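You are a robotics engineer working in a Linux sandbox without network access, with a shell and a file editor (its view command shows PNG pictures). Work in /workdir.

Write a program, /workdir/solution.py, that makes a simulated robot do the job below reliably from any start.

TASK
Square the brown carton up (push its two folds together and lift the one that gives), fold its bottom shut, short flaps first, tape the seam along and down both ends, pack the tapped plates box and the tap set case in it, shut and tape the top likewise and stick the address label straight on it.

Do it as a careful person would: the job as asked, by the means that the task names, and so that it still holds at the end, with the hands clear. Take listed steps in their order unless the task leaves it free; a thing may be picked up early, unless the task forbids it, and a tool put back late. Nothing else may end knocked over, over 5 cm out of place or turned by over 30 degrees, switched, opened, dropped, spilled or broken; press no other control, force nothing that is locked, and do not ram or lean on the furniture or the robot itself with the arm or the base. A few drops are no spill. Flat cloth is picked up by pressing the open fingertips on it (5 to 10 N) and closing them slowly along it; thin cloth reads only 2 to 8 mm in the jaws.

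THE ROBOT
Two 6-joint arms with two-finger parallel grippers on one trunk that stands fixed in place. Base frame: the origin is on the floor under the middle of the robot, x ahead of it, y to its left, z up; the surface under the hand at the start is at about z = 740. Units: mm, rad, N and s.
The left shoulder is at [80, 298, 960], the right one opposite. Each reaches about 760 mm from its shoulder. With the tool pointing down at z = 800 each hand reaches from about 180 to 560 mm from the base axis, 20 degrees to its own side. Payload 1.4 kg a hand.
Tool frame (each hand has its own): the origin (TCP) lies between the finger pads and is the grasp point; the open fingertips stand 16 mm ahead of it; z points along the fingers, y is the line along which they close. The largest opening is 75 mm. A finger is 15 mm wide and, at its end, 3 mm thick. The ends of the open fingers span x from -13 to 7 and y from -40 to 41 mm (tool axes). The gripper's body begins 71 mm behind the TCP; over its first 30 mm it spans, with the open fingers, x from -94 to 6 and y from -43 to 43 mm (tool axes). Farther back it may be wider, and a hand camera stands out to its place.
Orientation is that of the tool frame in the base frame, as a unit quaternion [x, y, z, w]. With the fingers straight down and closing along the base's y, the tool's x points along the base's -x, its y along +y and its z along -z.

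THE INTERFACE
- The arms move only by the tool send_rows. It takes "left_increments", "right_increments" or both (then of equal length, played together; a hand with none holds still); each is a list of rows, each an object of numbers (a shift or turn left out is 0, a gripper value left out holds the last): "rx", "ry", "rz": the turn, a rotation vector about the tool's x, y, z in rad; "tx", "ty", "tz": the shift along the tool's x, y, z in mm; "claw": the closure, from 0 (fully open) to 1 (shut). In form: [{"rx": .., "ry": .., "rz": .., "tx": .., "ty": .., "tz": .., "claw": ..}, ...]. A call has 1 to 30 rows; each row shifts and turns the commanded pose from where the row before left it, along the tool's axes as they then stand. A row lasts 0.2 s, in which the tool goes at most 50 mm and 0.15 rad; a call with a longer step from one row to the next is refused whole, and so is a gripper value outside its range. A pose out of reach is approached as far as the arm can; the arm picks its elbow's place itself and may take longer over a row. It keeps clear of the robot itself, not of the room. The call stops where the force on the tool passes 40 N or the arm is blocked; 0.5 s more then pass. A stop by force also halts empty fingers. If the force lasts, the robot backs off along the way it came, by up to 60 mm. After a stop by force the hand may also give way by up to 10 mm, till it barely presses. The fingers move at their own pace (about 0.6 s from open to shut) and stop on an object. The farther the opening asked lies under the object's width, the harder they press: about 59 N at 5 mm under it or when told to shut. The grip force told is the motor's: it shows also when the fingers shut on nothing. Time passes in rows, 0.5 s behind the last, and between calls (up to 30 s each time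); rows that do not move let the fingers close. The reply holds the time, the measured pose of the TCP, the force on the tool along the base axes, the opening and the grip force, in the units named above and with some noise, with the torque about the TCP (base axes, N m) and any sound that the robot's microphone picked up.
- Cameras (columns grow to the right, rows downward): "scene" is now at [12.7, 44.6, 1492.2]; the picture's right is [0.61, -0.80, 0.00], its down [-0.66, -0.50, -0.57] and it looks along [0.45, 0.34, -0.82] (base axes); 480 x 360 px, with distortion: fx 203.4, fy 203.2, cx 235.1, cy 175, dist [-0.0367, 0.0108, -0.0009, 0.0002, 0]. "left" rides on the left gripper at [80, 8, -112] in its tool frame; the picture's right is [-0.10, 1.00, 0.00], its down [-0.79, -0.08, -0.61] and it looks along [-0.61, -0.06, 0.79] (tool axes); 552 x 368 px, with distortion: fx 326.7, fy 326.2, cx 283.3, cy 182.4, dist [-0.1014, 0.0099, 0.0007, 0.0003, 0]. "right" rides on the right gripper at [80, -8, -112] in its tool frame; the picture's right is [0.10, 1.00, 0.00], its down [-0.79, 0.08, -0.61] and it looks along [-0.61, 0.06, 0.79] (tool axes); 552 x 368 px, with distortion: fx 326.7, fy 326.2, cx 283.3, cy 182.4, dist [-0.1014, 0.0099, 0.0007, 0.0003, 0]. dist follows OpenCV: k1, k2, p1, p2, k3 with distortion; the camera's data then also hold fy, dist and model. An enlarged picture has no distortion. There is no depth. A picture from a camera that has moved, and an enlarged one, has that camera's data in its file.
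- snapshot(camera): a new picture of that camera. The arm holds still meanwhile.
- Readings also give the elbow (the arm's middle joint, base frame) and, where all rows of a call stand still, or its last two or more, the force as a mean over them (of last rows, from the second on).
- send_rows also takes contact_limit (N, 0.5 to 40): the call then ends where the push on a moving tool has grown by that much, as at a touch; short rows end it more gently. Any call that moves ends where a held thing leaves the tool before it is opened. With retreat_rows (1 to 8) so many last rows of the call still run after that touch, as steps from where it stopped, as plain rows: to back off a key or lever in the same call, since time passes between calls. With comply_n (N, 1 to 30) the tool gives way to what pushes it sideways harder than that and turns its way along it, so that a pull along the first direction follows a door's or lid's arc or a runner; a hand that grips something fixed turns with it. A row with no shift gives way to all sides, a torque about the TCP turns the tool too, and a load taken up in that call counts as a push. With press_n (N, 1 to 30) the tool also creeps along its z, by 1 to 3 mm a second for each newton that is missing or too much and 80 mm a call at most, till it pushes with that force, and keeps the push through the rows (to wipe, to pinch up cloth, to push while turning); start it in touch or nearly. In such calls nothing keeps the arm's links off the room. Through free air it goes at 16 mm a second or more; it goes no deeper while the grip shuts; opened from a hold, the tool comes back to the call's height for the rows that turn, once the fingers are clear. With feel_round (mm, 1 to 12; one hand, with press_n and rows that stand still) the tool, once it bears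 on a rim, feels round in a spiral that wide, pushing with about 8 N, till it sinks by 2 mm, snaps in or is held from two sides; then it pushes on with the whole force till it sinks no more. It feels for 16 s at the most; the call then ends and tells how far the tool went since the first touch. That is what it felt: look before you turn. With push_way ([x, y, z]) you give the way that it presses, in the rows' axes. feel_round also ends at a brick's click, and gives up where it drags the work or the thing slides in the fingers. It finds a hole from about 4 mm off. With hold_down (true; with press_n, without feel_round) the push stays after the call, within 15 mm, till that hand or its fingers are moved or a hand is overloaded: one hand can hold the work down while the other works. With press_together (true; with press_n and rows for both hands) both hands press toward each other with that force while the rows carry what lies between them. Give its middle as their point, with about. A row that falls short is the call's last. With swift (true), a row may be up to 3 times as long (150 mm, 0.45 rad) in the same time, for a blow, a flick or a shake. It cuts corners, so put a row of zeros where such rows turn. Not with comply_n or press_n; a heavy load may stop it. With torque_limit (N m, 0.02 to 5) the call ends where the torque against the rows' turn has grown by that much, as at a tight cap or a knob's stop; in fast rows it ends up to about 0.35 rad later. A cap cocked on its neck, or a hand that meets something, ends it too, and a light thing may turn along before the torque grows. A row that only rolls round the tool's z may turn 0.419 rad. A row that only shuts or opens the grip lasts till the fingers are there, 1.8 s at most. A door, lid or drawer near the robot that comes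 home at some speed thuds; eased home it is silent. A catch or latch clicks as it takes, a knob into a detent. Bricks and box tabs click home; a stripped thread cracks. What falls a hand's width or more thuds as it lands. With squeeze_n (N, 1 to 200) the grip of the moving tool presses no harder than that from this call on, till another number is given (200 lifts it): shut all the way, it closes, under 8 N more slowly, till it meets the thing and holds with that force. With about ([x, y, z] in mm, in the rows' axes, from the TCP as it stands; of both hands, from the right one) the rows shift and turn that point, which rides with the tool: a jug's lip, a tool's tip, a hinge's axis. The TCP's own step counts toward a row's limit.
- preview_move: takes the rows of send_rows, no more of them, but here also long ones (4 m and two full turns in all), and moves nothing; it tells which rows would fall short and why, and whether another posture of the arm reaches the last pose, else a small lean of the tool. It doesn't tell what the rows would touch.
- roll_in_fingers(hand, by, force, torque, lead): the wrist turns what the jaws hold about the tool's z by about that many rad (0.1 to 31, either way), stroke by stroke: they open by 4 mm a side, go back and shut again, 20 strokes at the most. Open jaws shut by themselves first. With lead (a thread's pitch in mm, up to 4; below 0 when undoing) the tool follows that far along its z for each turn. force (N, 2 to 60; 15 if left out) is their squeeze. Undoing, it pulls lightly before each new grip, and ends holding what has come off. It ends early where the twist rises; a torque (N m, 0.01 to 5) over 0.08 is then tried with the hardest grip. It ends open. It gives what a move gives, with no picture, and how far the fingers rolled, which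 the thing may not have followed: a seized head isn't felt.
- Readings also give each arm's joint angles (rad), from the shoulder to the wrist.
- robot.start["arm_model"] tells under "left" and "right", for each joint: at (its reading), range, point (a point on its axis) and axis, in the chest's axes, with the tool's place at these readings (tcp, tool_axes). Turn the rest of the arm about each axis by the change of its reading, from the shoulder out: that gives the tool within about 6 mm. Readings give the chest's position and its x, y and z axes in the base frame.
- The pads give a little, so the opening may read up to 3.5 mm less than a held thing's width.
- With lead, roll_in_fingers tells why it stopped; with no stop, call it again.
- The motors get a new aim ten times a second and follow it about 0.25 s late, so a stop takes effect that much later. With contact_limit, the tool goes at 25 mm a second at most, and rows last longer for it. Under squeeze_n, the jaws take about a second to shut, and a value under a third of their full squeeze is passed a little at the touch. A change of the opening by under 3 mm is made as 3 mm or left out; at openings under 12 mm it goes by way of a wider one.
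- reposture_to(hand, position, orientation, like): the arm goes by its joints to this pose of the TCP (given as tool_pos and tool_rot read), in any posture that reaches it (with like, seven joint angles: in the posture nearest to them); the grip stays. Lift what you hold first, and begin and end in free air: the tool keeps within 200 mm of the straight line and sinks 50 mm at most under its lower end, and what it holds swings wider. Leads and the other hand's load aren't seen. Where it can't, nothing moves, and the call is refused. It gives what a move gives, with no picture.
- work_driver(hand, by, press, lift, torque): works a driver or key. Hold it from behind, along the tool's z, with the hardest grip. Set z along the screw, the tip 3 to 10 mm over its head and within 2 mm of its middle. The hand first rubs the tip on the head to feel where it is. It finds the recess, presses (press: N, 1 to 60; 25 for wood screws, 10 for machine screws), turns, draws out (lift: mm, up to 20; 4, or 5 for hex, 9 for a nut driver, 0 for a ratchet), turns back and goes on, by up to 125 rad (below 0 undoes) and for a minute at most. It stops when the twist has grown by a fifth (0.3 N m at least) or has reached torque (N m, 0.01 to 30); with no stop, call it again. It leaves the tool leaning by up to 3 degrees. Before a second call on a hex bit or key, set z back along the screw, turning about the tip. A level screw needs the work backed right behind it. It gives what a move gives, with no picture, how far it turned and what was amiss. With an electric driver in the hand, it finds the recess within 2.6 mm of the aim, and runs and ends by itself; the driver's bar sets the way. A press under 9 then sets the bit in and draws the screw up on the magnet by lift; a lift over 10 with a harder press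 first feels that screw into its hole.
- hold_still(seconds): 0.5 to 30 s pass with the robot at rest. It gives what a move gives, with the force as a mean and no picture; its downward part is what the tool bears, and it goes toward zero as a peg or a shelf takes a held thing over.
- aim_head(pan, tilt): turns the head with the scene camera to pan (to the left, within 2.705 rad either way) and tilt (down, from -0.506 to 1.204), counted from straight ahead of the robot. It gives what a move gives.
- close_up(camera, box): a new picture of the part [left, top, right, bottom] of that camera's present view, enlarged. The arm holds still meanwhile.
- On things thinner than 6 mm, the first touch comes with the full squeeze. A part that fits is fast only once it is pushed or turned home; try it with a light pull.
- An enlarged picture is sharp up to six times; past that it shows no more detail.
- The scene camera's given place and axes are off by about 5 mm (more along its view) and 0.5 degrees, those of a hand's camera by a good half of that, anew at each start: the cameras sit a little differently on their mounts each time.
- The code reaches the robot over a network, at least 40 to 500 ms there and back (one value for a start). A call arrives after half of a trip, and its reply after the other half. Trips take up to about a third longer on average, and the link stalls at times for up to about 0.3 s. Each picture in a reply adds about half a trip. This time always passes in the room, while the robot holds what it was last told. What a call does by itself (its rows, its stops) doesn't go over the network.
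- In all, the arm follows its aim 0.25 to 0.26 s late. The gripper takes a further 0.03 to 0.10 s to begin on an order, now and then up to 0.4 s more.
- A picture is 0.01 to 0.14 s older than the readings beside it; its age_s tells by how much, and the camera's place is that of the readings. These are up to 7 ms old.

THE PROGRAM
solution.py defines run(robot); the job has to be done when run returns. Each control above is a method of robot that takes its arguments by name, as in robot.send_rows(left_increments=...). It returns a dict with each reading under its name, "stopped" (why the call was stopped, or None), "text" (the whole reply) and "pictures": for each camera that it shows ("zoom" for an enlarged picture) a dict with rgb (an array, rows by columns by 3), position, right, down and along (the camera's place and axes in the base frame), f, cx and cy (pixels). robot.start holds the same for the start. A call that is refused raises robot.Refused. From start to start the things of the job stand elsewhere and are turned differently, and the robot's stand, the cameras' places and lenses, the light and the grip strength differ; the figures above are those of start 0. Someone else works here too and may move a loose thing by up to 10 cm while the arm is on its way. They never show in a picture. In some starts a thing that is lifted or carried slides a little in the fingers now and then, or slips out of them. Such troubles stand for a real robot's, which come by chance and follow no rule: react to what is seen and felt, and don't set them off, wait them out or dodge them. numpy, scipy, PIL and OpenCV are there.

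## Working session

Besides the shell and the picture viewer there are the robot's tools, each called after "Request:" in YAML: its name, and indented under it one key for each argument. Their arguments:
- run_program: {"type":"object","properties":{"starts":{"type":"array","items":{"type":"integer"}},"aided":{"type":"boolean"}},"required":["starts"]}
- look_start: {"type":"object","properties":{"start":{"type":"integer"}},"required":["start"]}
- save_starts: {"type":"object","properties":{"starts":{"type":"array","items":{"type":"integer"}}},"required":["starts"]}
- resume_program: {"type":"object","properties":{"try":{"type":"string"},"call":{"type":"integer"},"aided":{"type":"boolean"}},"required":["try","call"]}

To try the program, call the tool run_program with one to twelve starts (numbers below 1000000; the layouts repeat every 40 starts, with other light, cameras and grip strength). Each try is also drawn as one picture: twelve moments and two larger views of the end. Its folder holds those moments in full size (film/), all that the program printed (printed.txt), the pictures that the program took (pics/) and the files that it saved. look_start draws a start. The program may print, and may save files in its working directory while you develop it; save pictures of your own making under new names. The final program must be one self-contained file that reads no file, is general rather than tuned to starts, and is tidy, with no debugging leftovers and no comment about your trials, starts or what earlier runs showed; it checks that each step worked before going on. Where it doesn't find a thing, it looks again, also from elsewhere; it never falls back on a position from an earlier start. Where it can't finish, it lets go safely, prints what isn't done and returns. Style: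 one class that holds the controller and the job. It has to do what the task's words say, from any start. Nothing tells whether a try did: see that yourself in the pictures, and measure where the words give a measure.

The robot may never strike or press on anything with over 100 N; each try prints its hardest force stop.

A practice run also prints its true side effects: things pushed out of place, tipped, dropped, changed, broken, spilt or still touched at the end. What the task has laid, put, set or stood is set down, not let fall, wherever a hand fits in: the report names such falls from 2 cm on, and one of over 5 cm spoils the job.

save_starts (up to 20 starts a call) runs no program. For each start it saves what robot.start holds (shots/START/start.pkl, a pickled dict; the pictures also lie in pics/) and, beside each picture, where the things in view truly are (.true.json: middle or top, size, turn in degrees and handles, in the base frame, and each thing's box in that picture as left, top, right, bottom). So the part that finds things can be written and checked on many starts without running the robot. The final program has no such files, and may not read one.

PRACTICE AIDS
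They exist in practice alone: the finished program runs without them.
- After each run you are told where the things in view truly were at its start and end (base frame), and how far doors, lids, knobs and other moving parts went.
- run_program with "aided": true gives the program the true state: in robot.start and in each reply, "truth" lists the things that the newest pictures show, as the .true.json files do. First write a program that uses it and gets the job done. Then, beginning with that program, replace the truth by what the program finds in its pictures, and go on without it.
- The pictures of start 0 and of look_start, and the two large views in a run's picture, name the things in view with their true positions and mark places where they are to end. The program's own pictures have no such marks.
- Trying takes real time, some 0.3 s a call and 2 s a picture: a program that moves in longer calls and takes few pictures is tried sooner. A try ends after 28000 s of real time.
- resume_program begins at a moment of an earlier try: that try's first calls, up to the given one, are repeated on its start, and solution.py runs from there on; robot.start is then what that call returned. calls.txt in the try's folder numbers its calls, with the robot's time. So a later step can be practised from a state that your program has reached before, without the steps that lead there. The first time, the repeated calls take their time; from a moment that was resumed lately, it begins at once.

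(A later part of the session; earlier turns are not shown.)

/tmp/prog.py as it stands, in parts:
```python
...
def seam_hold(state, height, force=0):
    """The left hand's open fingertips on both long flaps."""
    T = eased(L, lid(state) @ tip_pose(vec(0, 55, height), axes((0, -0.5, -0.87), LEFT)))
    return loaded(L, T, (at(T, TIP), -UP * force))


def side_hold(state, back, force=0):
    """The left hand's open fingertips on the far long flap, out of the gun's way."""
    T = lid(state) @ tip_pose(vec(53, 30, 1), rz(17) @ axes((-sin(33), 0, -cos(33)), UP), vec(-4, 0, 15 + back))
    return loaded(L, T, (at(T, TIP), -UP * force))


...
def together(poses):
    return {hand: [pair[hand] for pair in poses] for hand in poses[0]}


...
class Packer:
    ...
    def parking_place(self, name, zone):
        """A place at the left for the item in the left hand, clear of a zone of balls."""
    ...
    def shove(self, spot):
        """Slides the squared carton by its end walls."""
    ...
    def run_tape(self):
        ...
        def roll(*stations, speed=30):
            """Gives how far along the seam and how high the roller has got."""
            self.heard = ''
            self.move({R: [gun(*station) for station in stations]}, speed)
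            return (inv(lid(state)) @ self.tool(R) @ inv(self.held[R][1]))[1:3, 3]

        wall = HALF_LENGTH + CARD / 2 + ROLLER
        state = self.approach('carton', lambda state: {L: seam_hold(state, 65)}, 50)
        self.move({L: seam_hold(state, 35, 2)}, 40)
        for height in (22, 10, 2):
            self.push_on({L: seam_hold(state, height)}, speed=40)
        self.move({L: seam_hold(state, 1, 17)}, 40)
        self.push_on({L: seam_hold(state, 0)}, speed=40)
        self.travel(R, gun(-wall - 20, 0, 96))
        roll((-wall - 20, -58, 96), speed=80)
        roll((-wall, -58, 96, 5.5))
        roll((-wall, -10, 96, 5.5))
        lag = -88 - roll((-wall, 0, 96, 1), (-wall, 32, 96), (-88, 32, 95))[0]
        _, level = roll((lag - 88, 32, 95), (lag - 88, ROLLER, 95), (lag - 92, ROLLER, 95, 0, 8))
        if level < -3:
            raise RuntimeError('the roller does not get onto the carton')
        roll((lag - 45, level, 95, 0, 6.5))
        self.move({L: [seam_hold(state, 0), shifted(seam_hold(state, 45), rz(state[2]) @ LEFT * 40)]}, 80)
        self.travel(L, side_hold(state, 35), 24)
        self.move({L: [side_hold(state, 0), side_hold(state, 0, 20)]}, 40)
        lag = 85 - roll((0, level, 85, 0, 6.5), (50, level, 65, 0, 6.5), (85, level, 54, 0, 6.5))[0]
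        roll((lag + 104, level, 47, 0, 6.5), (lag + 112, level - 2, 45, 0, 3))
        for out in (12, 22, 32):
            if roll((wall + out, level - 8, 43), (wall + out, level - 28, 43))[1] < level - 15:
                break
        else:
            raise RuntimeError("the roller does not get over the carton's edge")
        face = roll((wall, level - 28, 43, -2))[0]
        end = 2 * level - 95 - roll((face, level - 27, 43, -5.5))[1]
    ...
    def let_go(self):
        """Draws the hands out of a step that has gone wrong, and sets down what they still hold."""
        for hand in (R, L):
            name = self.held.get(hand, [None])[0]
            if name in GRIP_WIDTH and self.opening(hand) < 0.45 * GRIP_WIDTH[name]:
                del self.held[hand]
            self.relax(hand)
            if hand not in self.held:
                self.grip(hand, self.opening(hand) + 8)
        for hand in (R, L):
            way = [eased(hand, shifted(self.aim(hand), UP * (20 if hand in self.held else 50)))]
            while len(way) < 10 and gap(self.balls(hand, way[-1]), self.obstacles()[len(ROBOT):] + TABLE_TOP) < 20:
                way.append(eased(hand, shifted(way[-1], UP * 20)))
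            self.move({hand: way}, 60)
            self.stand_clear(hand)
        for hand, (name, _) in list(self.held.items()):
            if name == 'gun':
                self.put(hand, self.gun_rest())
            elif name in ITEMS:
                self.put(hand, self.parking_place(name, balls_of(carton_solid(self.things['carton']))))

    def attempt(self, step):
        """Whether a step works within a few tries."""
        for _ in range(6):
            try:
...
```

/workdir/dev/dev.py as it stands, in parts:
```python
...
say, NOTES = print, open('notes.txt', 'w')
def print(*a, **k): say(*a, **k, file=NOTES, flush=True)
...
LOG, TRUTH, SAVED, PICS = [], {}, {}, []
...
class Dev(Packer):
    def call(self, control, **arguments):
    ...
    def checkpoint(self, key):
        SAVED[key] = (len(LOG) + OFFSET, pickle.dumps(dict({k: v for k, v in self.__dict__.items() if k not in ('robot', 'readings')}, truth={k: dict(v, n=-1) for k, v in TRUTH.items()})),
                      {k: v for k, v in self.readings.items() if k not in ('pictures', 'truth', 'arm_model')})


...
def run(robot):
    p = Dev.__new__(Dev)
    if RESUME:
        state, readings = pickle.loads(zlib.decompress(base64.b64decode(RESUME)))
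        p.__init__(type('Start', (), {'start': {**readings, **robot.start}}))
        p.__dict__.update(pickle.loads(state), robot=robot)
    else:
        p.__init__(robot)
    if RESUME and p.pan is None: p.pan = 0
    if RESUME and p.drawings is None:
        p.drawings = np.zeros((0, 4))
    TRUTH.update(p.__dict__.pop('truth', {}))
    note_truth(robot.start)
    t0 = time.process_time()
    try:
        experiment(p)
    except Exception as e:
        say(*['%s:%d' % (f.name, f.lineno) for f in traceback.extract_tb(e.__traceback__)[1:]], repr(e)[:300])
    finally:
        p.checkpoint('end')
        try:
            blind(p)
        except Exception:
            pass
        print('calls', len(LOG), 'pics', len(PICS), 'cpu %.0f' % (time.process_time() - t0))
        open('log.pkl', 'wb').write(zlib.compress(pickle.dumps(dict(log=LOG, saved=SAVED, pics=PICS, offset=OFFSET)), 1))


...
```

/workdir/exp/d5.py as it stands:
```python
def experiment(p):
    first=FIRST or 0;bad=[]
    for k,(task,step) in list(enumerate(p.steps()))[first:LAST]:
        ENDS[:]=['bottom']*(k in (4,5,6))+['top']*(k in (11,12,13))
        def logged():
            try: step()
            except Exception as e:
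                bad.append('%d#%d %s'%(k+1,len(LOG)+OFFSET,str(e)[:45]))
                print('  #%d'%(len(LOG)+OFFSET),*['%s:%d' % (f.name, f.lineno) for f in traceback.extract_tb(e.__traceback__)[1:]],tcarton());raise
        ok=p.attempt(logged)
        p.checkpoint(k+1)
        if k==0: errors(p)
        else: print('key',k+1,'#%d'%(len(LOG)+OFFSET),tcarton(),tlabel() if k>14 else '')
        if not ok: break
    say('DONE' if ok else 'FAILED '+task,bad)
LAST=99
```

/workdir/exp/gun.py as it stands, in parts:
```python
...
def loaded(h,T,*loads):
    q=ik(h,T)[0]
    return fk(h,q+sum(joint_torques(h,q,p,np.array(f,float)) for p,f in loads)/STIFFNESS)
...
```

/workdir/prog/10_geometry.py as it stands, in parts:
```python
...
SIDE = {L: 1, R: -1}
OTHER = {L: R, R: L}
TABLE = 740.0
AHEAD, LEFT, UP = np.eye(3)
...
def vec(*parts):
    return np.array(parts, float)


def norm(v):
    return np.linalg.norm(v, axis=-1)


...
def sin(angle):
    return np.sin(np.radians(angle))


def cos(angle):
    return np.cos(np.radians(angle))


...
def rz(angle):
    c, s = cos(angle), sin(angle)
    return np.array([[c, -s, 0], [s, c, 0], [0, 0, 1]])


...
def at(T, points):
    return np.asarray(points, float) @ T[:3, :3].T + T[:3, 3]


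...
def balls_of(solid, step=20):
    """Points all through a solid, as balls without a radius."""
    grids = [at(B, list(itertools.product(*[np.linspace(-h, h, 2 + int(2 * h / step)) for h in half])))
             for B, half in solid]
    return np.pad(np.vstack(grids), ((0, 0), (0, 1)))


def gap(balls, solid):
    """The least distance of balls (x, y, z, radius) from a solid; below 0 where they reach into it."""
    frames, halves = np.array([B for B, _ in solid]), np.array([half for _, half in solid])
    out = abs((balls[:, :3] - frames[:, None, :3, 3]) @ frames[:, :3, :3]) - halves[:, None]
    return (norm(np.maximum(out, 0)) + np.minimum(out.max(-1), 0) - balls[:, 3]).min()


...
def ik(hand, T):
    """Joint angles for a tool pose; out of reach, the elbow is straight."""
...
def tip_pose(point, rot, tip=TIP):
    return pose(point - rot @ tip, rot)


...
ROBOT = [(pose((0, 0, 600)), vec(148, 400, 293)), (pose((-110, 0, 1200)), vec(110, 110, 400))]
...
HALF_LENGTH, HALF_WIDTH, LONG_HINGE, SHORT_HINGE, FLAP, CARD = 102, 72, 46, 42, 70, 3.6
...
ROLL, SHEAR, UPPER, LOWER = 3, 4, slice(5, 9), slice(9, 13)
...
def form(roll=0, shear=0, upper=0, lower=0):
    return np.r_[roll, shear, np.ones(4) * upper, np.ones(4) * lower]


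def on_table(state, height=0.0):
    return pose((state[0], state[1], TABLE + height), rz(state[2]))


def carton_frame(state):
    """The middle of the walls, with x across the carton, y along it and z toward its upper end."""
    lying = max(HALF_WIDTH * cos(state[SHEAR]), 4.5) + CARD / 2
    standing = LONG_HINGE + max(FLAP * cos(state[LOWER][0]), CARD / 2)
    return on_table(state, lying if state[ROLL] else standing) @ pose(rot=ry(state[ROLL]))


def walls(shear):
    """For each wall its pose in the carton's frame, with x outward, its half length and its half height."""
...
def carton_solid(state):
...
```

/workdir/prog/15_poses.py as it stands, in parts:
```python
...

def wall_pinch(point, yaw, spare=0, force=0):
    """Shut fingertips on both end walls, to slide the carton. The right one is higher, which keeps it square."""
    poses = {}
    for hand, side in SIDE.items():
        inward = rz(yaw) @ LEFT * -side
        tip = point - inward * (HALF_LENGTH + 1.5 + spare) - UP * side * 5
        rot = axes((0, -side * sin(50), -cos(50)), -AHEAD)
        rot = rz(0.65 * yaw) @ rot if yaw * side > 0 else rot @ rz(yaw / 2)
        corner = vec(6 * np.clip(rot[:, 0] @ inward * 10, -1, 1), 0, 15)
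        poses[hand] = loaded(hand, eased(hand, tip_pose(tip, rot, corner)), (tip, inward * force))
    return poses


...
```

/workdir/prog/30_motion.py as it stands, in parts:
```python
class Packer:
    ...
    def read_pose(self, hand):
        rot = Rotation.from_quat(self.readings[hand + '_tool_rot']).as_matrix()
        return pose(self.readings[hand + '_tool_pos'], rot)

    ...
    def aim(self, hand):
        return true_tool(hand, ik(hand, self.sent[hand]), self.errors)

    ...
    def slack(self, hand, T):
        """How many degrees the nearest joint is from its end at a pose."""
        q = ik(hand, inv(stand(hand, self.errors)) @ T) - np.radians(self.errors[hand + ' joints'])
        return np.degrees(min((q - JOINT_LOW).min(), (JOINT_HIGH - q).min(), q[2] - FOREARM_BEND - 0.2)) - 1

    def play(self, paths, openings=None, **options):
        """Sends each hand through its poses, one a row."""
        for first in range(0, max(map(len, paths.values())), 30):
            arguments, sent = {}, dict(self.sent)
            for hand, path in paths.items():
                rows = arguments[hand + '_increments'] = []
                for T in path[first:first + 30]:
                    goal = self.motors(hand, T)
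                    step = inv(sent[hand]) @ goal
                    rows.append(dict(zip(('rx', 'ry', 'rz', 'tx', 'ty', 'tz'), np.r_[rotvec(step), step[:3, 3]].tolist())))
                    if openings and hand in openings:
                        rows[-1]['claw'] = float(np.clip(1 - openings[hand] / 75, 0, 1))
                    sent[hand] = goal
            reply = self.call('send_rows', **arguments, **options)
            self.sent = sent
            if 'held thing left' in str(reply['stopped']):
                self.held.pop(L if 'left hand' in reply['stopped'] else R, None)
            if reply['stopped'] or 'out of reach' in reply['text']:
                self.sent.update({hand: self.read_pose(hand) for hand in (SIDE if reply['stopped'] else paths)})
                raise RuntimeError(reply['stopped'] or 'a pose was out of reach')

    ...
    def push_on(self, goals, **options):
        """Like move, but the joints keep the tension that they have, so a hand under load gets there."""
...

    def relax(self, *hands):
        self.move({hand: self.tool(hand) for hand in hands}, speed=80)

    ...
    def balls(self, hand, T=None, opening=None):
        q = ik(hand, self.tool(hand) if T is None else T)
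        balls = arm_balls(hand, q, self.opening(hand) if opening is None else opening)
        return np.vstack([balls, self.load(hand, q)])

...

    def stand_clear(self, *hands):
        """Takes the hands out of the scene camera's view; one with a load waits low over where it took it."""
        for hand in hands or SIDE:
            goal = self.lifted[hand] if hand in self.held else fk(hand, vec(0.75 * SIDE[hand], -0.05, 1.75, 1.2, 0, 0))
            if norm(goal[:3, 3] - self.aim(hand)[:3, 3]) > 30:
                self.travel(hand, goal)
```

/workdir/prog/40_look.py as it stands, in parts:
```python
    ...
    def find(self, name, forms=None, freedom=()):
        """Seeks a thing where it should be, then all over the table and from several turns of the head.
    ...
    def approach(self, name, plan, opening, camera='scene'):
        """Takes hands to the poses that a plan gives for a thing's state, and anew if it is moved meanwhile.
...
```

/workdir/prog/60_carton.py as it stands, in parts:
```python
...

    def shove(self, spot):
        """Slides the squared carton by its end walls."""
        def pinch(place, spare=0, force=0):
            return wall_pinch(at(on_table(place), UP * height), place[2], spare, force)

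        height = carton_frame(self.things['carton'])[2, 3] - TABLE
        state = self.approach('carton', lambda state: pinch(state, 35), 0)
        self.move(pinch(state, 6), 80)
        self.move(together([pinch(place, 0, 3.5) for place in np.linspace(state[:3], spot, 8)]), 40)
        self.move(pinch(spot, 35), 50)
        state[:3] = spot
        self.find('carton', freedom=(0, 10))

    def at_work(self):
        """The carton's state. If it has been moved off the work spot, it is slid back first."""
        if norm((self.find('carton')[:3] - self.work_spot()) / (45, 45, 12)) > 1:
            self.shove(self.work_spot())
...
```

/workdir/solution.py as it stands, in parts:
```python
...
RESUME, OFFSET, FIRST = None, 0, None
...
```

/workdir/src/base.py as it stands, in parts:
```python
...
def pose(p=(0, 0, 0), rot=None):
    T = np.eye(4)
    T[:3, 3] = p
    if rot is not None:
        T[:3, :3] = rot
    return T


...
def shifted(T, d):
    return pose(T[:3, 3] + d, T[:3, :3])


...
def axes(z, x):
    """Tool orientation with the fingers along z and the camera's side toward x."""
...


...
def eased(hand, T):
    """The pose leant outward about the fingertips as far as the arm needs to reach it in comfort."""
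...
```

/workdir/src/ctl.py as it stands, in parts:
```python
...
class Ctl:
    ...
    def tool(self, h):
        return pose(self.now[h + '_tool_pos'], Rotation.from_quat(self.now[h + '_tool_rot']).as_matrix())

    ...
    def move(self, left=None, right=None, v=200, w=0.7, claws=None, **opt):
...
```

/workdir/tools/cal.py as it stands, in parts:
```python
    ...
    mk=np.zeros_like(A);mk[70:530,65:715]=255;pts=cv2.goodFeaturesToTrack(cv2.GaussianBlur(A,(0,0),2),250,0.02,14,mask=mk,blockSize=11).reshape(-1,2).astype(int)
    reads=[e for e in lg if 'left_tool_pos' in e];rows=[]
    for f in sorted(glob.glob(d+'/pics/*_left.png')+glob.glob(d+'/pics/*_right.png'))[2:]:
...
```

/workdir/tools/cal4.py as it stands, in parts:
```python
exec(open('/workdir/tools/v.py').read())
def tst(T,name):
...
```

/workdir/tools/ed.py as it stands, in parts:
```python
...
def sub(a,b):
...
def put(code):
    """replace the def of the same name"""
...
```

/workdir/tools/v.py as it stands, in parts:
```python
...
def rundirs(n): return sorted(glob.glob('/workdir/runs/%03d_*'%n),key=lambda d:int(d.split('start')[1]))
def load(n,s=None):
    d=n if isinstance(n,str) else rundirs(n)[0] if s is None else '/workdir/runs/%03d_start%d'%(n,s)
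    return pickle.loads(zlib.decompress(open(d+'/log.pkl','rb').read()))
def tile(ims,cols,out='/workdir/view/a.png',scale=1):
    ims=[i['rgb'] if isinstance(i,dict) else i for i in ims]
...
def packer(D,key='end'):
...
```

```bash
cd /workdir && cat > /tmp/a.py <<'E'
exec(open('tools/v.py').read())
for n,s in ((84,55),(85,55),(79,13),(74,None),(77,None),(78,8),(79,12),(81,42),(80,18)):
 for d in (rundirs(n) if s is None else ['/workdir/runs/%03d_start%d'%(n,s)]):
    D=load(d);log=D['log']
    for i,l in enumerate(log[:-3]):
        if l['stopped']:
            h=L if 'left hand' in l['stopped'] else R;o=OTHER[h]
            j=max(k for k in range(i) if o+'_tool_pos' in log[k])
            mv=norm((log[i+1]['aim'][o]-l['aim'][o])[:3,3])
            print(d[-11:],i+1+D['offset'],l['who'][-2:],h[0],l['stopped'].split(': ')[1][:14],'| other moved',np.subtract(l[o+'_tool_pos'],log[j][o+'_tool_pos']),'then',np.subtract(log[i+1].get(o+'_tool_pos',np.zeros(3)),l[o+'_tool_pos']),'lag before',(l['aim'][o]-log[j]['tool'][o])[:3,3])
D=load(84,55)
print(D['log'][548]['text'])
for i,l in enumerate(D['log']):
    if i>490 and l['who'][-2:]==['stand_clear','travel'] and 'right_tool_pos' in l: print(i+1,l['right_tool_pos'],l['left_tool_pos'])
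E
python3 /tmp/a.py
```

```text
Traceback (most recent call last):
  File "/tmp/a.py", line 4, in <module>
    D=load(d);log=D['log']
  File "<string>", line 8, in load
FileNotFoundError: [Errno 2] No such file or directory: '/workdir/runs/084_start55/log.pkl'
```

```bash
cd /workdir && ls -la runs/084_start55 runs/084_start49 runs/085_start55 runs/082_start42 runs/083_start42; ls runs/*/log.pkl | wc -l;  ls runs/*/log.pkl | tail -30; sed -n '545,552p' runs/084_start55/calls.txt | cut -c1-400; df -h /workdir | tail -1
```

```text
runs/082_start42:
total 31640
drwxr-xr-x   2 agent agent     4096 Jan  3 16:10 .
drwxr-xr-x 133 agent agent     4096 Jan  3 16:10 ..
-rw-r--r--   1 agent agent    11610 Jan  1  1970 calls.txt
-rw-r--r--   1 agent agent  1048311 Jan  1  1970 film.png
-rw-r--r--   1 agent agent 30684700 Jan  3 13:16 log.pkl
-rw-r--r--   1 agent agent     1059 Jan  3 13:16 notes.txt
-rw-r--r--   1 agent agent      227 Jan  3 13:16 printed.txt
-rw-r--r--   1 agent agent   630885 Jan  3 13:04 solution.py

runs/083_start42:
total 2752
drwxr-xr-x   2 agent agent    4096 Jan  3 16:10 .
drwxr-xr-x 133 agent agent    4096 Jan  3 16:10 ..
-rw-r--r--   1 agent agent   11631 Jan  1  1970 calls.txt
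-rw-r--r--   1 agent agent  776394 Jan  1  1970 film.png
-rw-r--r--   1 agent agent 1390451 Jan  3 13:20 log.pkl
-rw-r--r--   1 agent agent      21 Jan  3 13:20 notes.txt
-rw-r--r--   1 agent agent       0 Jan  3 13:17 printed.txt
-rw-r--r--   1 agent agent  622479 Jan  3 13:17 solution.py

runs/084_start49:
total 1132
drwxr-xr-x   2 agent agent    4096 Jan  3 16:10 .
drwxr-xr-x 133 agent agent    4096 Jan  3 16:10 ..
-rw-r--r--   1 agent agent   11985 Jan  1  1970 calls.txt
-rw-r--r--   1 agent agent 1035472 Jan  1  1970 film.png
-rw-r--r--   1 agent agent    1803 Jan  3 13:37 notes.txt
-rw-r--r--   1 agent agent     311 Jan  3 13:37 printed.txt
-rw-r--r--   1 agent agent   91693 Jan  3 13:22 solution.py

runs/084_start55:
total 1088
drwxr-xr-x   2 agent agent   4096 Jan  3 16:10 .
drwxr-xr-x 133 agent agent   4096 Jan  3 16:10 ..
-rw-r--r--   1 agent agent  14886 Jan  1  1970 calls.txt
-rw-r--r--   1 agent agent 985933 Jan  1  1970 film.png
-rw-r--r--   1 agent agent   3755 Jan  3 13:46 notes.txt
-rw-r--r--   1 agent agent    357 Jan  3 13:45 printed.txt
-rw-r--r--   1 agent agent  91693 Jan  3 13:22 solution.py

runs/085_start55:
total 13016
drwxr-xr-x   2 agent agent     4096 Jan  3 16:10 .
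drwxr-xr-x 133 agent agent     4096 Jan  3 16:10 ..
-rw-r--r--   1 agent agent    20328 Jan  1  1970 calls.txt
-rw-r--r--   1 agent agent   979000 Jan  1  1970 film.png
-rw-r--r--   1 agent agent 11696309 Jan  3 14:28 log.pkl
-rw-r--r--   1 agent agent     1502 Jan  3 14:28 notes.txt
-rw-r--r--   1 agent agent      335 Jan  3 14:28 printed.txt
-rw-r--r--   1 agent agent   609076 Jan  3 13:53 solution.py
81
runs/048_start0/log.pkl
runs/049_start0/log.pkl
runs/050_start0/log.pkl
runs/051_start0/log.pkl
runs/052_start0/log.pkl
runs/053_start0/log.pkl
runs/054_start0/log.pkl
runs/055_start0/log.pkl
runs/056_start0/log.pkl
runs/057_start0/log.pkl
runs/058_start0/log.pkl
runs/059_start0/log.pkl
runs/061_start1/log.pkl
runs/062_start1/log.pkl
runs/063_start1/log.pkl
runs/064_start1/log.pkl
runs/065_start1/log.pkl
runs/066_start1/log.pkl
runs/067_start1/log.pkl
runs/068_start1/log.pkl
runs/069_start1/log.pkl
runs/070_start1/log.pkl
runs/072_start1/log.pkl
runs/073_start1/log.pkl
runs/074_start2/log.pkl
runs/076_start5/log.pkl
runs/077_start7/log.pkl
runs/082_start42/log.pkl
runs/083_start42/log.pkl
runs/085_start55/log.pkl
545 1072.7 s send_rows
546 1077.2 s send_rows
547 1077.3 s close_up
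548 1080.5 s send_rows
549 1082.1 s send_rows
550 1082.9 s send_rows
551 1083.7 s send_rows
552 1086.3 s send_rows
/dev/vda        252G  2.2G   79G   3% /
```

```bash
cd /workdir && cat > /tmp/a.py <<'E'
exec(open('tools/v.py').read())
for d in sorted(glob.glob('/workdir/runs/*/log.pkl'))[-22:]:
    d=os.path.dirname(d)
    D=load(d);log=D['log']
    for i,l in enumerate(log[:-3]):
        if l['stopped'] and ' hand' in l['stopped']:
            h=L if 'left hand' in l['stopped'] else R;o=OTHER[h]
            j=max([k for k in range(i) if o+'_tool_pos' in log[k]],default=0)
            print(d[-11:],i+1+D['offset'],l['who'][-2:],h[0],l['stopped'].split(': ')[1][:14],'| other moved',np.subtract(l[o+'_tool_pos'],log[j].get(o+'_tool_pos',np.zeros(3))),'then',np.subtract(log[i+1].get(o+'_tool_pos',np.zeros(3)),l[o+'_tool_pos']),'lag before',(l['aim'][o]-log[j]['tool'][o])[:3,3])
D=load(85,55)
print(D['log'][64]['text'])
for i,l in enumerate(D['log']):
    if l['who'][-2:]==['stand_clear','travel'] and 'right_tool_pos' in l: print(i+1+680,l['right_tool_pos'],l['left_tool_pos'])
for i in range(62,72):
    l=D['log'][i];print(i+681,l['who'][-3:],l.get('right_tool_pos'),l['tool'][R][:3,3],l['aim'][R][:3,3])
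E
python3 /tmp/a.py
```

```text
/074_start2 188 ['square', 'move'] r the force on t | other moved [-0.5  2.2  0.8] then [ 0.   0.  -0.1] lag before [ 0.7  0.6 -4.7]
085_start55 745 ['run_tape', 'move'] l the force on t | other moved [-2.3 -6.7 -8. ] then [0.1 0.  0.1] lag before [-0.8 -0.2  2.2]
time_s: 1448.5
left_tool_pos: [360.6, -19.0, 852.1]
left_tool_rot: [0.251, 0.931, -0.086, 0.249]
left_wrist_force: [-4.6, 3.7, 17.1]
left_ft_torque: [0.0, 0.07, 0.12]
left_opening: 49.8
left_grip_force: 0.2
left_joint angles: [0.834, 0.438, 0.0, 1.859, 0.325, 1.691, 0.274]
left_elbow: [149.1, 202.2, 1198.9]
right_tool_pos: [427.0, -445.0, 802.6]
right_tool_rot: [0.843, 0.476, 0.227, -0.109]
right_wrist_force: [-0.3, 0.8, -4.2]
right_ft_torque: [-0.27, 0.02, -0.02]
right_opening: 21.8
right_grip_force: 53.6
right_joint angles: [-0.682, 0.719, 0.0, 1.77, 0.691, 1.063, 1.421]
right_elbow: [210.7, -422.1, 1158.9]
left joints allow a turn about the tool's z of: [2.443, -1.745]
chest position: [-0.2, -0.0, 960.1]
chest axes: [[1.0, 0.0, 0.0003], [0.0, 1.0, -0.0001], [-0.0003, 0.0001, 1.0]]
head pan, tilt: [0.0, 0.951]
stops so far: 7, the hardest at 54 N
stopped in row 8 (left hand): the force on the tool passed its limit at 41 N (the readings are from after the stop); the commanded pose is now the measured one
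681 [270.3, -497.3, 1011.4] [263.7, 490.8, 1009.2]
720 [339.3, -190.5, 1020.9] [415.5, 25.2, 850.6]
721 [424.6, -445.5, 811.2] [415.5, 25.1, 850.6]
723 [424.5, -445.7, 811.1] [266.3, 491.3, 1009.1]
729 [273.1, -497.8, 1011.3] [266.4, 491.2, 1009.1]
751 [425.0, -445.2, 820.7] [266.7, 492.8, 1013.3]
757 [270.3, -496.4, 1011.1] [266.7, 492.9, 1013.2]
797 [347.2, -83.9, 1013.2] [412.9, 18.1, 850.7]
798 [399.0, -355.9, 1159.5] [412.9, 18.1, 850.7]
799 [424.6, -442.7, 810.7] [412.9, 18.1, 850.7]
801 [424.8, -442.9, 810.9] [267.6, 493.5, 1013.0]
807 [269.2, -497.1, 1011.4] [267.7, 493.6, 1013.5]
846 [493.1, -339.7, 1102.1] [412.0, 6.8, 850.8]
847 [425.1, -443.5, 813.0] [412.0, 6.8, 850.8]
849 [425.1, -443.4, 813.2] [267.9, 491.3, 1015.2]
855 [271.9, -498.2, 1012.1] [267.4, 491.1, 1014.8]
895 [295.0, -69.8, 1142.5] [412.7, -2.4, 850.8]
896 [479.7, -204.5, 1153.6] [412.7, -2.4, 850.8]
897 [509.2, -373.9, 968.4] [412.7, -2.5, 850.8]
898 [426.8, -442.6, 814.1] [412.7, -2.5, 850.8]
900 [426.8, -442.4, 814.2] [267.2, 492.8, 1015.7]
906 [271.6, -498.1, 1012.7] [267.3, 492.9, 1015.7]
916 [271.2, -498.1, 1012.4] [303.9, 30.7, 788.2]
918 [270.8, -497.2, 1012.0] [263.2, 491.7, 1005.1]
743 ['run_tape', 'push_on', 'move'] [429.3, -438.3, 810.6] [ 420.5 -428.8  809. ] [ 419.7 -429.   811.2]
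744 ['run_tape', 'push_on', 'move'] [429.3, -438.3, 810.6] [ 420.5 -428.8  809. ] [ 419.7 -429.   811.2]
745 ['tape', 'run_tape', 'move'] [427.0, -445.0, 802.6] [ 417.8 -435.4  801.1] [ 419.7 -429.   811.2]
746 ['let_go', 'relax', 'move'] [427.1, -445.0, 802.7] [ 417.9 -435.4  801.2] [ 417.8 -435.4  801.1]
747 ['let_go', 'relax', 'move'] [427.1, -445.0, 802.7] [ 417.9 -435.4  801.2] [ 417.8 -435.3  801.1]
748 ['attempt', 'let_go', 'grip'] [427.1, -445.0, 802.7] [ 417.9 -435.4  801.2] [ 417.8 -435.3  801.1]
749 ['attempt', 'let_go', 'move'] [425.0, -445.2, 820.8] [ 415.8 -435.5  819.4] [ 417.8 -435.3  801.1]
750 ['attempt', 'let_go', 'move'] [425.0, -445.2, 820.7] [ 415.8 -435.5  819.3] [ 417.7 -435.3  821.1]
751 ['let_go', 'stand_clear', 'travel'] [425.0, -445.2, 820.7] [ 415.8 -435.5  819.3] [ 417.7 -435.3  821.1]
752 ['let_go', 'put', 'travel'] [420.8, -443.6, 812.1] [ 412.3 -433.6  810.4] [ 417.7 -435.3  821.1]
```

```bash
cd /workdir
cat > /tmp/e.py <<'E'
exec(open('tools/ed.py').read())
sub("""        open('log.pkl', 'wb').write(zlib.compress(pickle.dumps(dict(log=LOG, saved=SAVED, pics=PICS, offset=OFFSET)), 1))
""","""        for q in PICS:
            q['rgb'] = cv2.imencode('.jpg', np.uint8(q['rgb'][..., ::-1]), [1, 96, cv2.IMWRITE_JPEG_SAMPLING_FACTOR, cv2.IMWRITE_JPEG_SAMPLING_FACTOR_444])[1]
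        open('log.pkl', 'wb').write(zlib.compress(pickle.dumps(dict(log=LOG, saved=SAVED, pics=PICS, offset=OFFSET)), 1))
""")
sub("        p.checkpoint('end')\n","        p.checkpoint('end')\n")
sub('''        self.move({L: seam_hold(state, 35, 2)}, 40)
        for height in (22, 10, 2):
            self.push_on({L: seam_hold(state, height)}, speed=40)
        self.move({L: seam_hold(state, 1, 17)}, 40)
        self.push_on({L: seam_hold(state, 0)}, speed=40)
''','''        self.move({L: seam_hold(state, 40, 2)}, 40)
        self.bear_down(L, lambda force: seam_hold(state, 3, force), 20)
''')
sub('''        self.move({L: [side_hold(state, 0), side_hold(state, 0, 20)]}, 40)
''','''        self.move({L: side_hold(state, 0)}, 40)
        self.bear_down(L, lambda force: side_hold(state, 0, force), 24)
''')
sub('''    def relax(self, *hands):
''','''    def bear_down(self, hand, command, enough):
        """Goes through the commands for ever greater forces until the hand feels that it presses hard enough."""
        for force in range(6, 31, 3):
            self.move({hand: command(force)}, 40)
            if self.readings[hand + '_wrist_force'][2] > enough:
                return
        raise RuntimeError(f'the {hand} hand finds nothing to press on')

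    def renew_aim(self, hand):
        """Names a hand's pose outright, as the rows go on from a pose that is not exactly known after a stop."""
        T = self.sent[hand]
        self.call('reposture_to', hand=hand, position=T[:3, 3].tolist(),
                  orientation=Rotation.from_matrix(T[:3, :3]).as_quat().tolist(), like=np.insert(ik(hand, T), 2, 0).tolist())

    def relax(self, *hands):
''')
E
python3 /tmp/e.py
python3 - <<'E'
s=open('/workdir/tools/v.py').read()
s=s.replace("""    return pickle.loads(zlib.decompress(open(d+'/log.pkl','rb').read()))
""","""    D=pickle.loads(zlib.decompress(open(d+'/log.pkl','rb').read()))
    for q in D['pics']:
        if q['rgb'].ndim<3: q['rgb']=cv2.imdecode(q['rgb'],1)[...,::-1].copy()
    return D
""")
open('/workdir/tools/v.py','w').write(s)
E
cat > /tmp/a.py <<'E'
exec(open('tools/v.py').read())
np.set_printoptions(precision=3)
D=load(85,55)
for i in (0,64,100):
  l=D['log'][i]
  if 'left_tool_pos' in l:
    for h in SIDE:
        T=pose(l[h+'_tool_pos'],Rotation.from_quat(l[h+'_tool_rot']).as_matrix());print(ik(h,T),l[h+'_joint angles'])
for n,s in ((73,1),(74,2),(77,7),(82,42)):
    D=load(n,s);print(n,[(i+1,l['who'][-1],round(l['left_wrist_force'][2])) for i,l in enumerate(D['log']) if l['who'][-2:] in (['run_tape','move'],['push_on','move']) and 'run_tape' in l['who'] and l['left_wrist_force'][2]>8])
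E
python3 /tmp/a.py; grep -n "reposture" -r exp src 2>/dev/null | head
```

```text
[ 0.735 -0.031  1.726  1.197  0.04  -0.043] [-0.737, -0.03, 0.0, 1.726, 1.197, 1.611, 0.044]
[-0.812 -0.032  1.725  1.16   0.093  0.033] [-0.812, -0.031, 0.0, 1.724, 1.161, 1.478, 0.033]
[-0.833  0.438  1.857  0.326  0.12  -0.275] [0.834, 0.438, 0.0, 1.859, 0.325, 1.691, 0.274]
[-0.682  0.721  1.767  0.695  0.507  1.421] [-0.682, 0.719, 0.0, 1.77, 0.691, 1.063, 1.421]
[-0.834  0.458  1.849  0.357  0.114 -0.272] [0.833, 0.457, 0.0, 1.85, 0.356, 1.684, 0.272]
[ 0.116  0.267  1.554  0.384  0.8   -0.353] [0.117, 0.265, 0.0, 1.555, 0.38, 0.771, -0.351]
73 [(6, 'move', 24), (7, 'move', 24), (16, 'move', 26), (186, 'move', 26), (187, 'move', 25), (196, 'move', 27)]
74 []
77 []
82 [(30, 'move', 24), (31, 'move', 24)]
```

```bash
cd /workdir && cat > /tmp/e.py <<'E'
exec(open('tools/ed.py').read())
sub("like=np.insert(ik(hand, T), 2, 0).tolist())","like=self.readings[hand + '_joint angles'])")
E
python3 /tmp/e.py; cat > exp/d4.py <<'E'
def experiment(p):
    def show(t):
        say(t,*[np.r_[(p.read_pose(h)-p.sent[h])[:3,3],np.degrees(ik(h,p.read_pose(h))-ik(h,p.sent[h]))] for h in SIDE],p.readings['time_s'])
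    p.stand_clear();show('clear')
    for h in SIDE: p.renew_aim(h)
    show('renewed')
    row=[{'tx':8,'ty':5,'tz':-10,'rx':.05,'ry':-.06}]
    p.call('send_rows',left_increments=row,right_increments=row);show('off')
    for h in SIDE: p.renew_aim(h)
    say(p.readings['text'][-200:])
    show('renewed')
    for by in (40,-40):
        p.move({h:shifted(p.aim(h),UP*by) for h in SIDE});show('moved')
    p.pan=0
E
./build exp/d4.py
```

```text
(no output)
```

Request:
run_program:
  starts: [1]
  aided: true

```text
start 1: the program ran to its end; ended at 28 s after 14 calls; force stops 0; side effects: none; picture: runs/086_start1/film.png
truly, at the start (base frame, mm): brown carton middle [423.0, -47.0, 742.0], turned -80.0 degrees; tapped plates box middle [333.0, 189.0, 762.0], turned -58.0 degrees; brown carton inside top [384.0, -54.0, 813.0], turned -80.0 degrees; tap set case middle [476.0, 280.0, 754.0], turned -118.0 degrees; address label middle [607.0, 229.0, 815.0], turned -92.0 degrees; brown carton left bottom flap middle [342.0, -31.0, 748.0], turned to 0.0 degrees (shut 90.0, open 0.0); brown carton front bottom flap middle [343.0, -61.0, 742.0], turned to 0.0 degrees (shut 90.0, open 0.0); brown carton back bottom flap middle [366.0, -199.0, 751.0], turned to 0.0 degrees (shut 90.0, open 0.0); brown carton left wall middle [418.0, -18.0, 748.0], turned to 2.0 degrees (shut 90.0, open 0.0); brown carton left top flap middle [495.0, -5.0, 748.0], turned to 0.0 degrees (shut 90.0, open 0.0); label feeder middle [633.0, 227.0, 777.0], turned -92.0 degrees; brown carton back wall middle [446.0, -185.0, 751.0], turned to 178.0 degrees (shut 90.0, open 0.0); brown carton front top flap middle [503.0, -34.0, 742.0], turned to 0.0 degrees (shut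 90.0, open 0.0); brown carton back top flap middle [527.0, -172.0, 751.0], turned to 0.0 degrees (shut 90.0, open 0.0); red tape gun middle [431.0, -356.0, 769.0], turned 13.0 degrees; leaflet middle [695.0, -73.0, 873.0], turned -91.0 degrees
truly, at the end (base frame, mm): brown carton middle [423.0, -47.0, 742.0], turned -80.0 degrees; tapped plates box middle [333.0, 189.0, 762.0], turned -58.0 degrees; brown carton inside top [384.0, -54.0, 813.0], turned -80.0 degrees; tap set case middle [476.0, 280.0, 754.0], turned -118.0 degrees; address label middle [607.0, 229.0, 815.0], turned -92.0 degrees
truly, parts that move: brown carton left bottom flap turns from 90 (shut) to 0 (open) degrees: 0 at the start, 0 to 0 on the way, 0 at the end; brown carton front bottom flap turns from 90 (shut) to 0 (open) degrees: 0 at the start, 0 to 0 on the way, 0 at the end; brown carton back bottom flap turns from 90 (shut) to 0 (open) degrees: 0 at the start, 0 to 0 on the way, 0 at the end; brown carton left wall turns from 90 (shut) to 0 (open) degrees: 2 at the start, 2 to 2 on the way, 2 at the end; brown carton left top flap turns from 90 (shut) to 0 (open) degrees: 0 at the start, 0 to 0 on the way, 0 at the end; brown carton back wall turns from 90 (shut) to 0 (open) degrees: 178 at the start, 178 to 178 on the way, 178 at the end; brown carton front top flap turns from 90 (shut) to 0 (open) degrees: 0 at the start, 0 to 0 on the way, 0 at the end; brown carton back top flap turns from 90 (shut) to 0 (open) degrees: 0 at the start, 0 to 0 on the way, 0 at the end
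clear [-0.9  0.6  1.3  0.1  0.1 -0.4  0.4  0.2 -0.2] [ 0.5  0.9 -0.4  0.2  0.1 -0.   0.1 -0.2  0.4] 6.3
renewed [-0.5  0.   0.1 -0.   0.  -0.1  0.1  0.2 -0.2] [-0.7 -0.  -0.4  0.   0.   0.1  0.  -0.2  0.1] 8.5
off [-10.9  -4.    7.2   2.5  -5.1   3.3  -1.4  -3.1   2.3] [-4.6 11.   7.8  2.7 -5.   3.  -1.1 -3.2  2.5] 9.7
8, 0.0, 1.749, 1.196, 1.581, 0.009]
right_elbow: [63.9, -303.0, 1224.1]
chest position: [0.1, 0.2, 959.8]
chest axes: [[1.0, 0.0, 0.0], [0.0, 1.0, 0.0], [0.0, 0.0, 1.0]]
head pan, tilt: [0.248, 1.016]
renewed [-0.4 -0.5  0.1 -0.  -0.2  0.1 -0.  -0.   0.2] [ 0.6 -0.   0.3  0.3 -0.1  0.  -0.2 -0.5  0.5] 12.1
moved [-0.2 -0.9 -0.6 -0.1 -0.2  0.4 -0.2  0.  -0.1] [-1.1  0.2 -0.3  0.1 -0.3  0.4 -0.2 -0.5  0.3] 13.4
moved [ 0.1 -0.6  0.1 -0.1  0.  -0.   0.1 -0.1  0.1] [-0.6 -0.4  0.2  0.1 -0.  -0.   0.  -0.6  0.3] 14.7
```

```bash
cd /workdir && cat > /tmp/e.py <<'E'
exec(open('tools/ed.py').read())
sub('''                self.put(hand, self.parking_place(name, balls_of(carton_solid(self.things['carton']))))
''','''                self.put(hand, self.parking_place(name, balls_of(carton_solid(self.things['carton']))))
        for hand in SIDE:
            self.stand_clear(hand)
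            self.renew_aim(hand)
''')
E
python3 /tmp/e.py; cat > /tmp/a.py <<'E'
exec(open('tools/v.py').read())
D=load(85,55);p=packer(D)
def wall_pinch(point, yaw, spare=0, force=0,tilt=50):
    poses = {}
    for hand, side in SIDE.items():
        inward = rz(yaw) @ LEFT * -side
        tip = point - inward * (HALF_LENGTH + 1.5 + spare) - UP * side * 5
        rot = axes((0, -side * sin(tilt), -cos(tilt)), -AHEAD)
        rot = rz(0.65 * yaw) @ rot if yaw * side > 0 else rot @ rz(yaw / 2)
        corner = vec(6 * np.clip(rot[:, 0] @ inward * 10, -1, 1), 0, 15)
        poses[hand] = loaded(hand, eased(hand, tip_pose(tip, rot, corner)), (tip, inward * force))
    return poses
print(p.things['carton'][:3])
for h,tilt,spare in ((46,50,35),(116,50,35),(70,50,20),(70,40,20),(70,30,20),(60,35,20)):
  print(h,tilt,spare)
  for x,y,yaw in ((401,-80,53),(400,-35,57),(340,-35,57),(310,-35,57),(400,-130,57),(400,60,57),(470,-35,57),(400,-35,80),(400,-35,30)):
    st=np.r_[x,y,yaw,form(upper=90,lower=90)]
    P=wall_pinch(vec(x,y,TABLE+h),yaw,spare,0,tilt);Q=wall_pinch(vec(x,y,TABLE+h),yaw,1,0,tilt)
    print('  ',x,y,yaw,*['%s slack %.0f robot %.0f carton %.0f'%(k[0],p.slack(k,T),gap(p.balls(k,T,0),ROBOT),gap(p.balls(k,Q[k],0),carton_solid(st))) for k,T in P.items()])
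E
python3 /tmp/a.py
```

```text
[400.9 -82.   53.5]
46 50 35
   401 -80 53 l slack 19 robot -13 carton -0 r slack 35 robot 59 carton -0
   400 -35 57 l slack 12 robot -21 carton -0 r slack 35 robot 60 carton -0
   340 -35 57 l slack 1 robot -43 carton -0 r slack 35 robot 77 carton -0
   310 -35 57 l slack -3 robot -43 carton -0 r slack 35 robot 83 carton -0
   400 -130 57 l slack 26 robot -21 carton -0 r slack 26 robot 52 carton -0
   400 60 57 l slack 5 robot -21 carton -0 r slack 37 robot 59 carton -0
   470 -35 57 l slack 26 robot 49 carton -0 r slack 22 robot 47 carton -0
   400 -35 80 l slack 11 robot -43 carton 0 r slack 30 robot 54 carton -1
   400 -35 30 l slack 29 robot 41 carton -0 r slack 35 robot 73 carton -1
116 50 35
   401 -80 53 l slack 21 robot 27 carton 16 r slack 26 robot 67 carton 25
   400 -35 57 l slack 14 robot 27 carton 16 r slack 34 robot 69 carton 25
   340 -35 57 l slack 4 robot 4 carton 16 r slack 35 robot 87 carton 25
   310 -35 57 l slack 1 robot -17 carton 16 r slack 35 robot 93 carton 25
   400 -130 57 l slack 26 robot 27 carton 16 r slack 16 robot 60 carton 25
   400 60 57 l slack 9 robot 27 carton 16 r slack 34 robot 68 carton 25
   470 -35 57 l slack 28 robot 63 carton 16 r slack 21 robot 57 carton 24
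   400 -35 80 l slack 12 robot 26 carton 16 r slack 28 robot 63 carton 23
   400 -35 30 l slack 32 robot 57 carton 16 r slack 35 robot 82 carton 25
70 50 20
   401 -80 53 l slack 22 robot -1 carton -0 r slack 35 robot 67 carton -0
   400 -35 57 l slack 15 robot -8 carton -0 r slack 35 robot 68 carton -0
   340 -35 57 l slack 4 robot -19 carton -0 r slack 35 robot 84 carton -0
   310 -35 57 l slack -0 robot -19 carton -0 r slack 35 robot 89 carton -0
   400 -130 57 l slack 26 robot -8 carton -0 r slack 28 robot 62 carton -0
   400 60 57 l slack 8 robot -8 carton -0 r slack 37 robot 67 carton -0
   470 -35 57 l slack 30 robot 62 carton -0 r slack 21 robot 50 carton -0
   400 -35 80 l slack 13 robot -19 carton 0 r slack 35 robot 63 carton -1
   400 -35 30 l slack 31 robot 49 carton -0 r slack 35 robot 79 carton -1
70 40 20
   401 -80 53 l slack 31 robot 14 carton -0 r slack 37 robot 71 carton -0
   400 -35 57 l slack 23 robot 8 carton -0 r slack 42 robot 71 carton -0
   340 -35 57 l slack 13 robot -2 carton -0 r slack 45 robot 87 carton -0
   310 -35 57 l slack 8 robot -8 carton -0 r slack 45 robot 92 carton -0
   400 -130 57 l slack 27 robot 8 carton -0 r slack 30 robot 68 carton -0
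   400 60 57 l slack 15 robot 8 carton -0 r slack 37 robot 67 carton -0
   470 -35 57 l slack 38 robot 74 carton -0 r slack 22 robot 55 carton -0
   400 -35 80 l slack 13 robot -2 carton -0 r slack 35 robot 65 carton -1
   400 -35 30 l slack 38 robot 56 carton -1 r slack 45 robot 82 carton -1
70 30 20
   401 -80 53 l slack 36 robot 31 carton -1 r slack 35 robot 74 carton -0
   400 -35 57 l slack 33 robot 26 carton -1 r slack 37 robot 72 carton -0
   340 -35 57 l slack 23 robot 12 carton -1 r slack 50 robot 88 carton -0
   310 -35 57 l slack 18 robot -2 carton -1 r slack 55 robot 94 carton -0
   400 -130 57 l slack 27 robot 26 carton -1 r slack 31 robot 71 carton -0
   400 60 57 l slack 23 robot 26 carton -1 r slack 28 robot 64 carton -0
   470 -35 57 l slack 45 robot 88 carton -1 r slack 21 robot 58 carton -0
   400 -35 80 l slack 12 robot 17 carton -1 r slack 29 robot 64 carton -1
   400 -35 30 l slack 45 robot 66 carton -1 r slack 43 robot 84 carton -1
60 35 20
   401 -80 53 l slack 35 robot 17 carton -1 r slack 38 robot 71 carton -0
   400 -35 57 l slack 27 robot 11 carton -0 r slack 41 robot 70 carton -0
   340 -35 57 l slack 17 robot -5 carton -0 r slack 50 robot 86 carton -0
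   310 -35 57 l slack 13 robot -5 carton -0 r slack 50 robot 92 carton -0
   400 -130 57 l slack 27 robot 11 carton -0 r slack 32 robot 69 carton -0
   400 60 57 l slack 18 robot 11 carton -0 r slack 33 robot 65 carton -0
   470 -35 57 l slack 42 robot 79 carton -0 r slack 23 robot 56 carton -0
   400 -35 80 l slack 12 robot -1 carton -1 r slack 33 robot 64 carton -1
   400 -35 30 l slack 41 robot 59 carton -1 r slack 46 robot 82 carton -1
```

```bash
cd /workdir && cat > /tmp/e.py <<'E'
exec(open('tools/ed.py').read())
sub("def wall_pinch(point, yaw, spare=0, force=0):","def wall_pinch(point, yaw, spare=0, force=0, tilt=50):")
sub("rot = axes((0, -side * sin(50), -cos(50)), -AHEAD)","rot = axes((0, -side * sin(tilt), -cos(tilt)), -AHEAD)")
put('''    def shove(self, spot):
        """Slides the squared carton by its end walls. On its bottom it is low and may be full, so there it is
        taken more steeply and firmly."""
        def pinch(place, spare=0, force=0):
            return wall_pinch(at(on_table(place), UP * height), place[2], spare, force, tilt)

        state = self.things['carton']
        middle = carton_frame(state)[2, 3] - TABLE
        height, tilt, clear, squeeze = (70, 33, 22, 9) if state[LOWER][0] else (middle, 50, 35, 3.5)
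        state = self.approach('carton', lambda state: pinch(state, clear), 0)
        self.move(pinch(state, 6), 80)
        self.move(together([pinch(place, 0, squeeze) for place in np.linspace(state[:3], spot, 8)]), 40)
        self.move(pinch(spot, clear), 50)
        state[:3] = spot
        self.find('carton', freedom=(0, 10))
''')
E
python3 /tmp/e.py; ./build exp/d5.py
```

```text
(no output)
```

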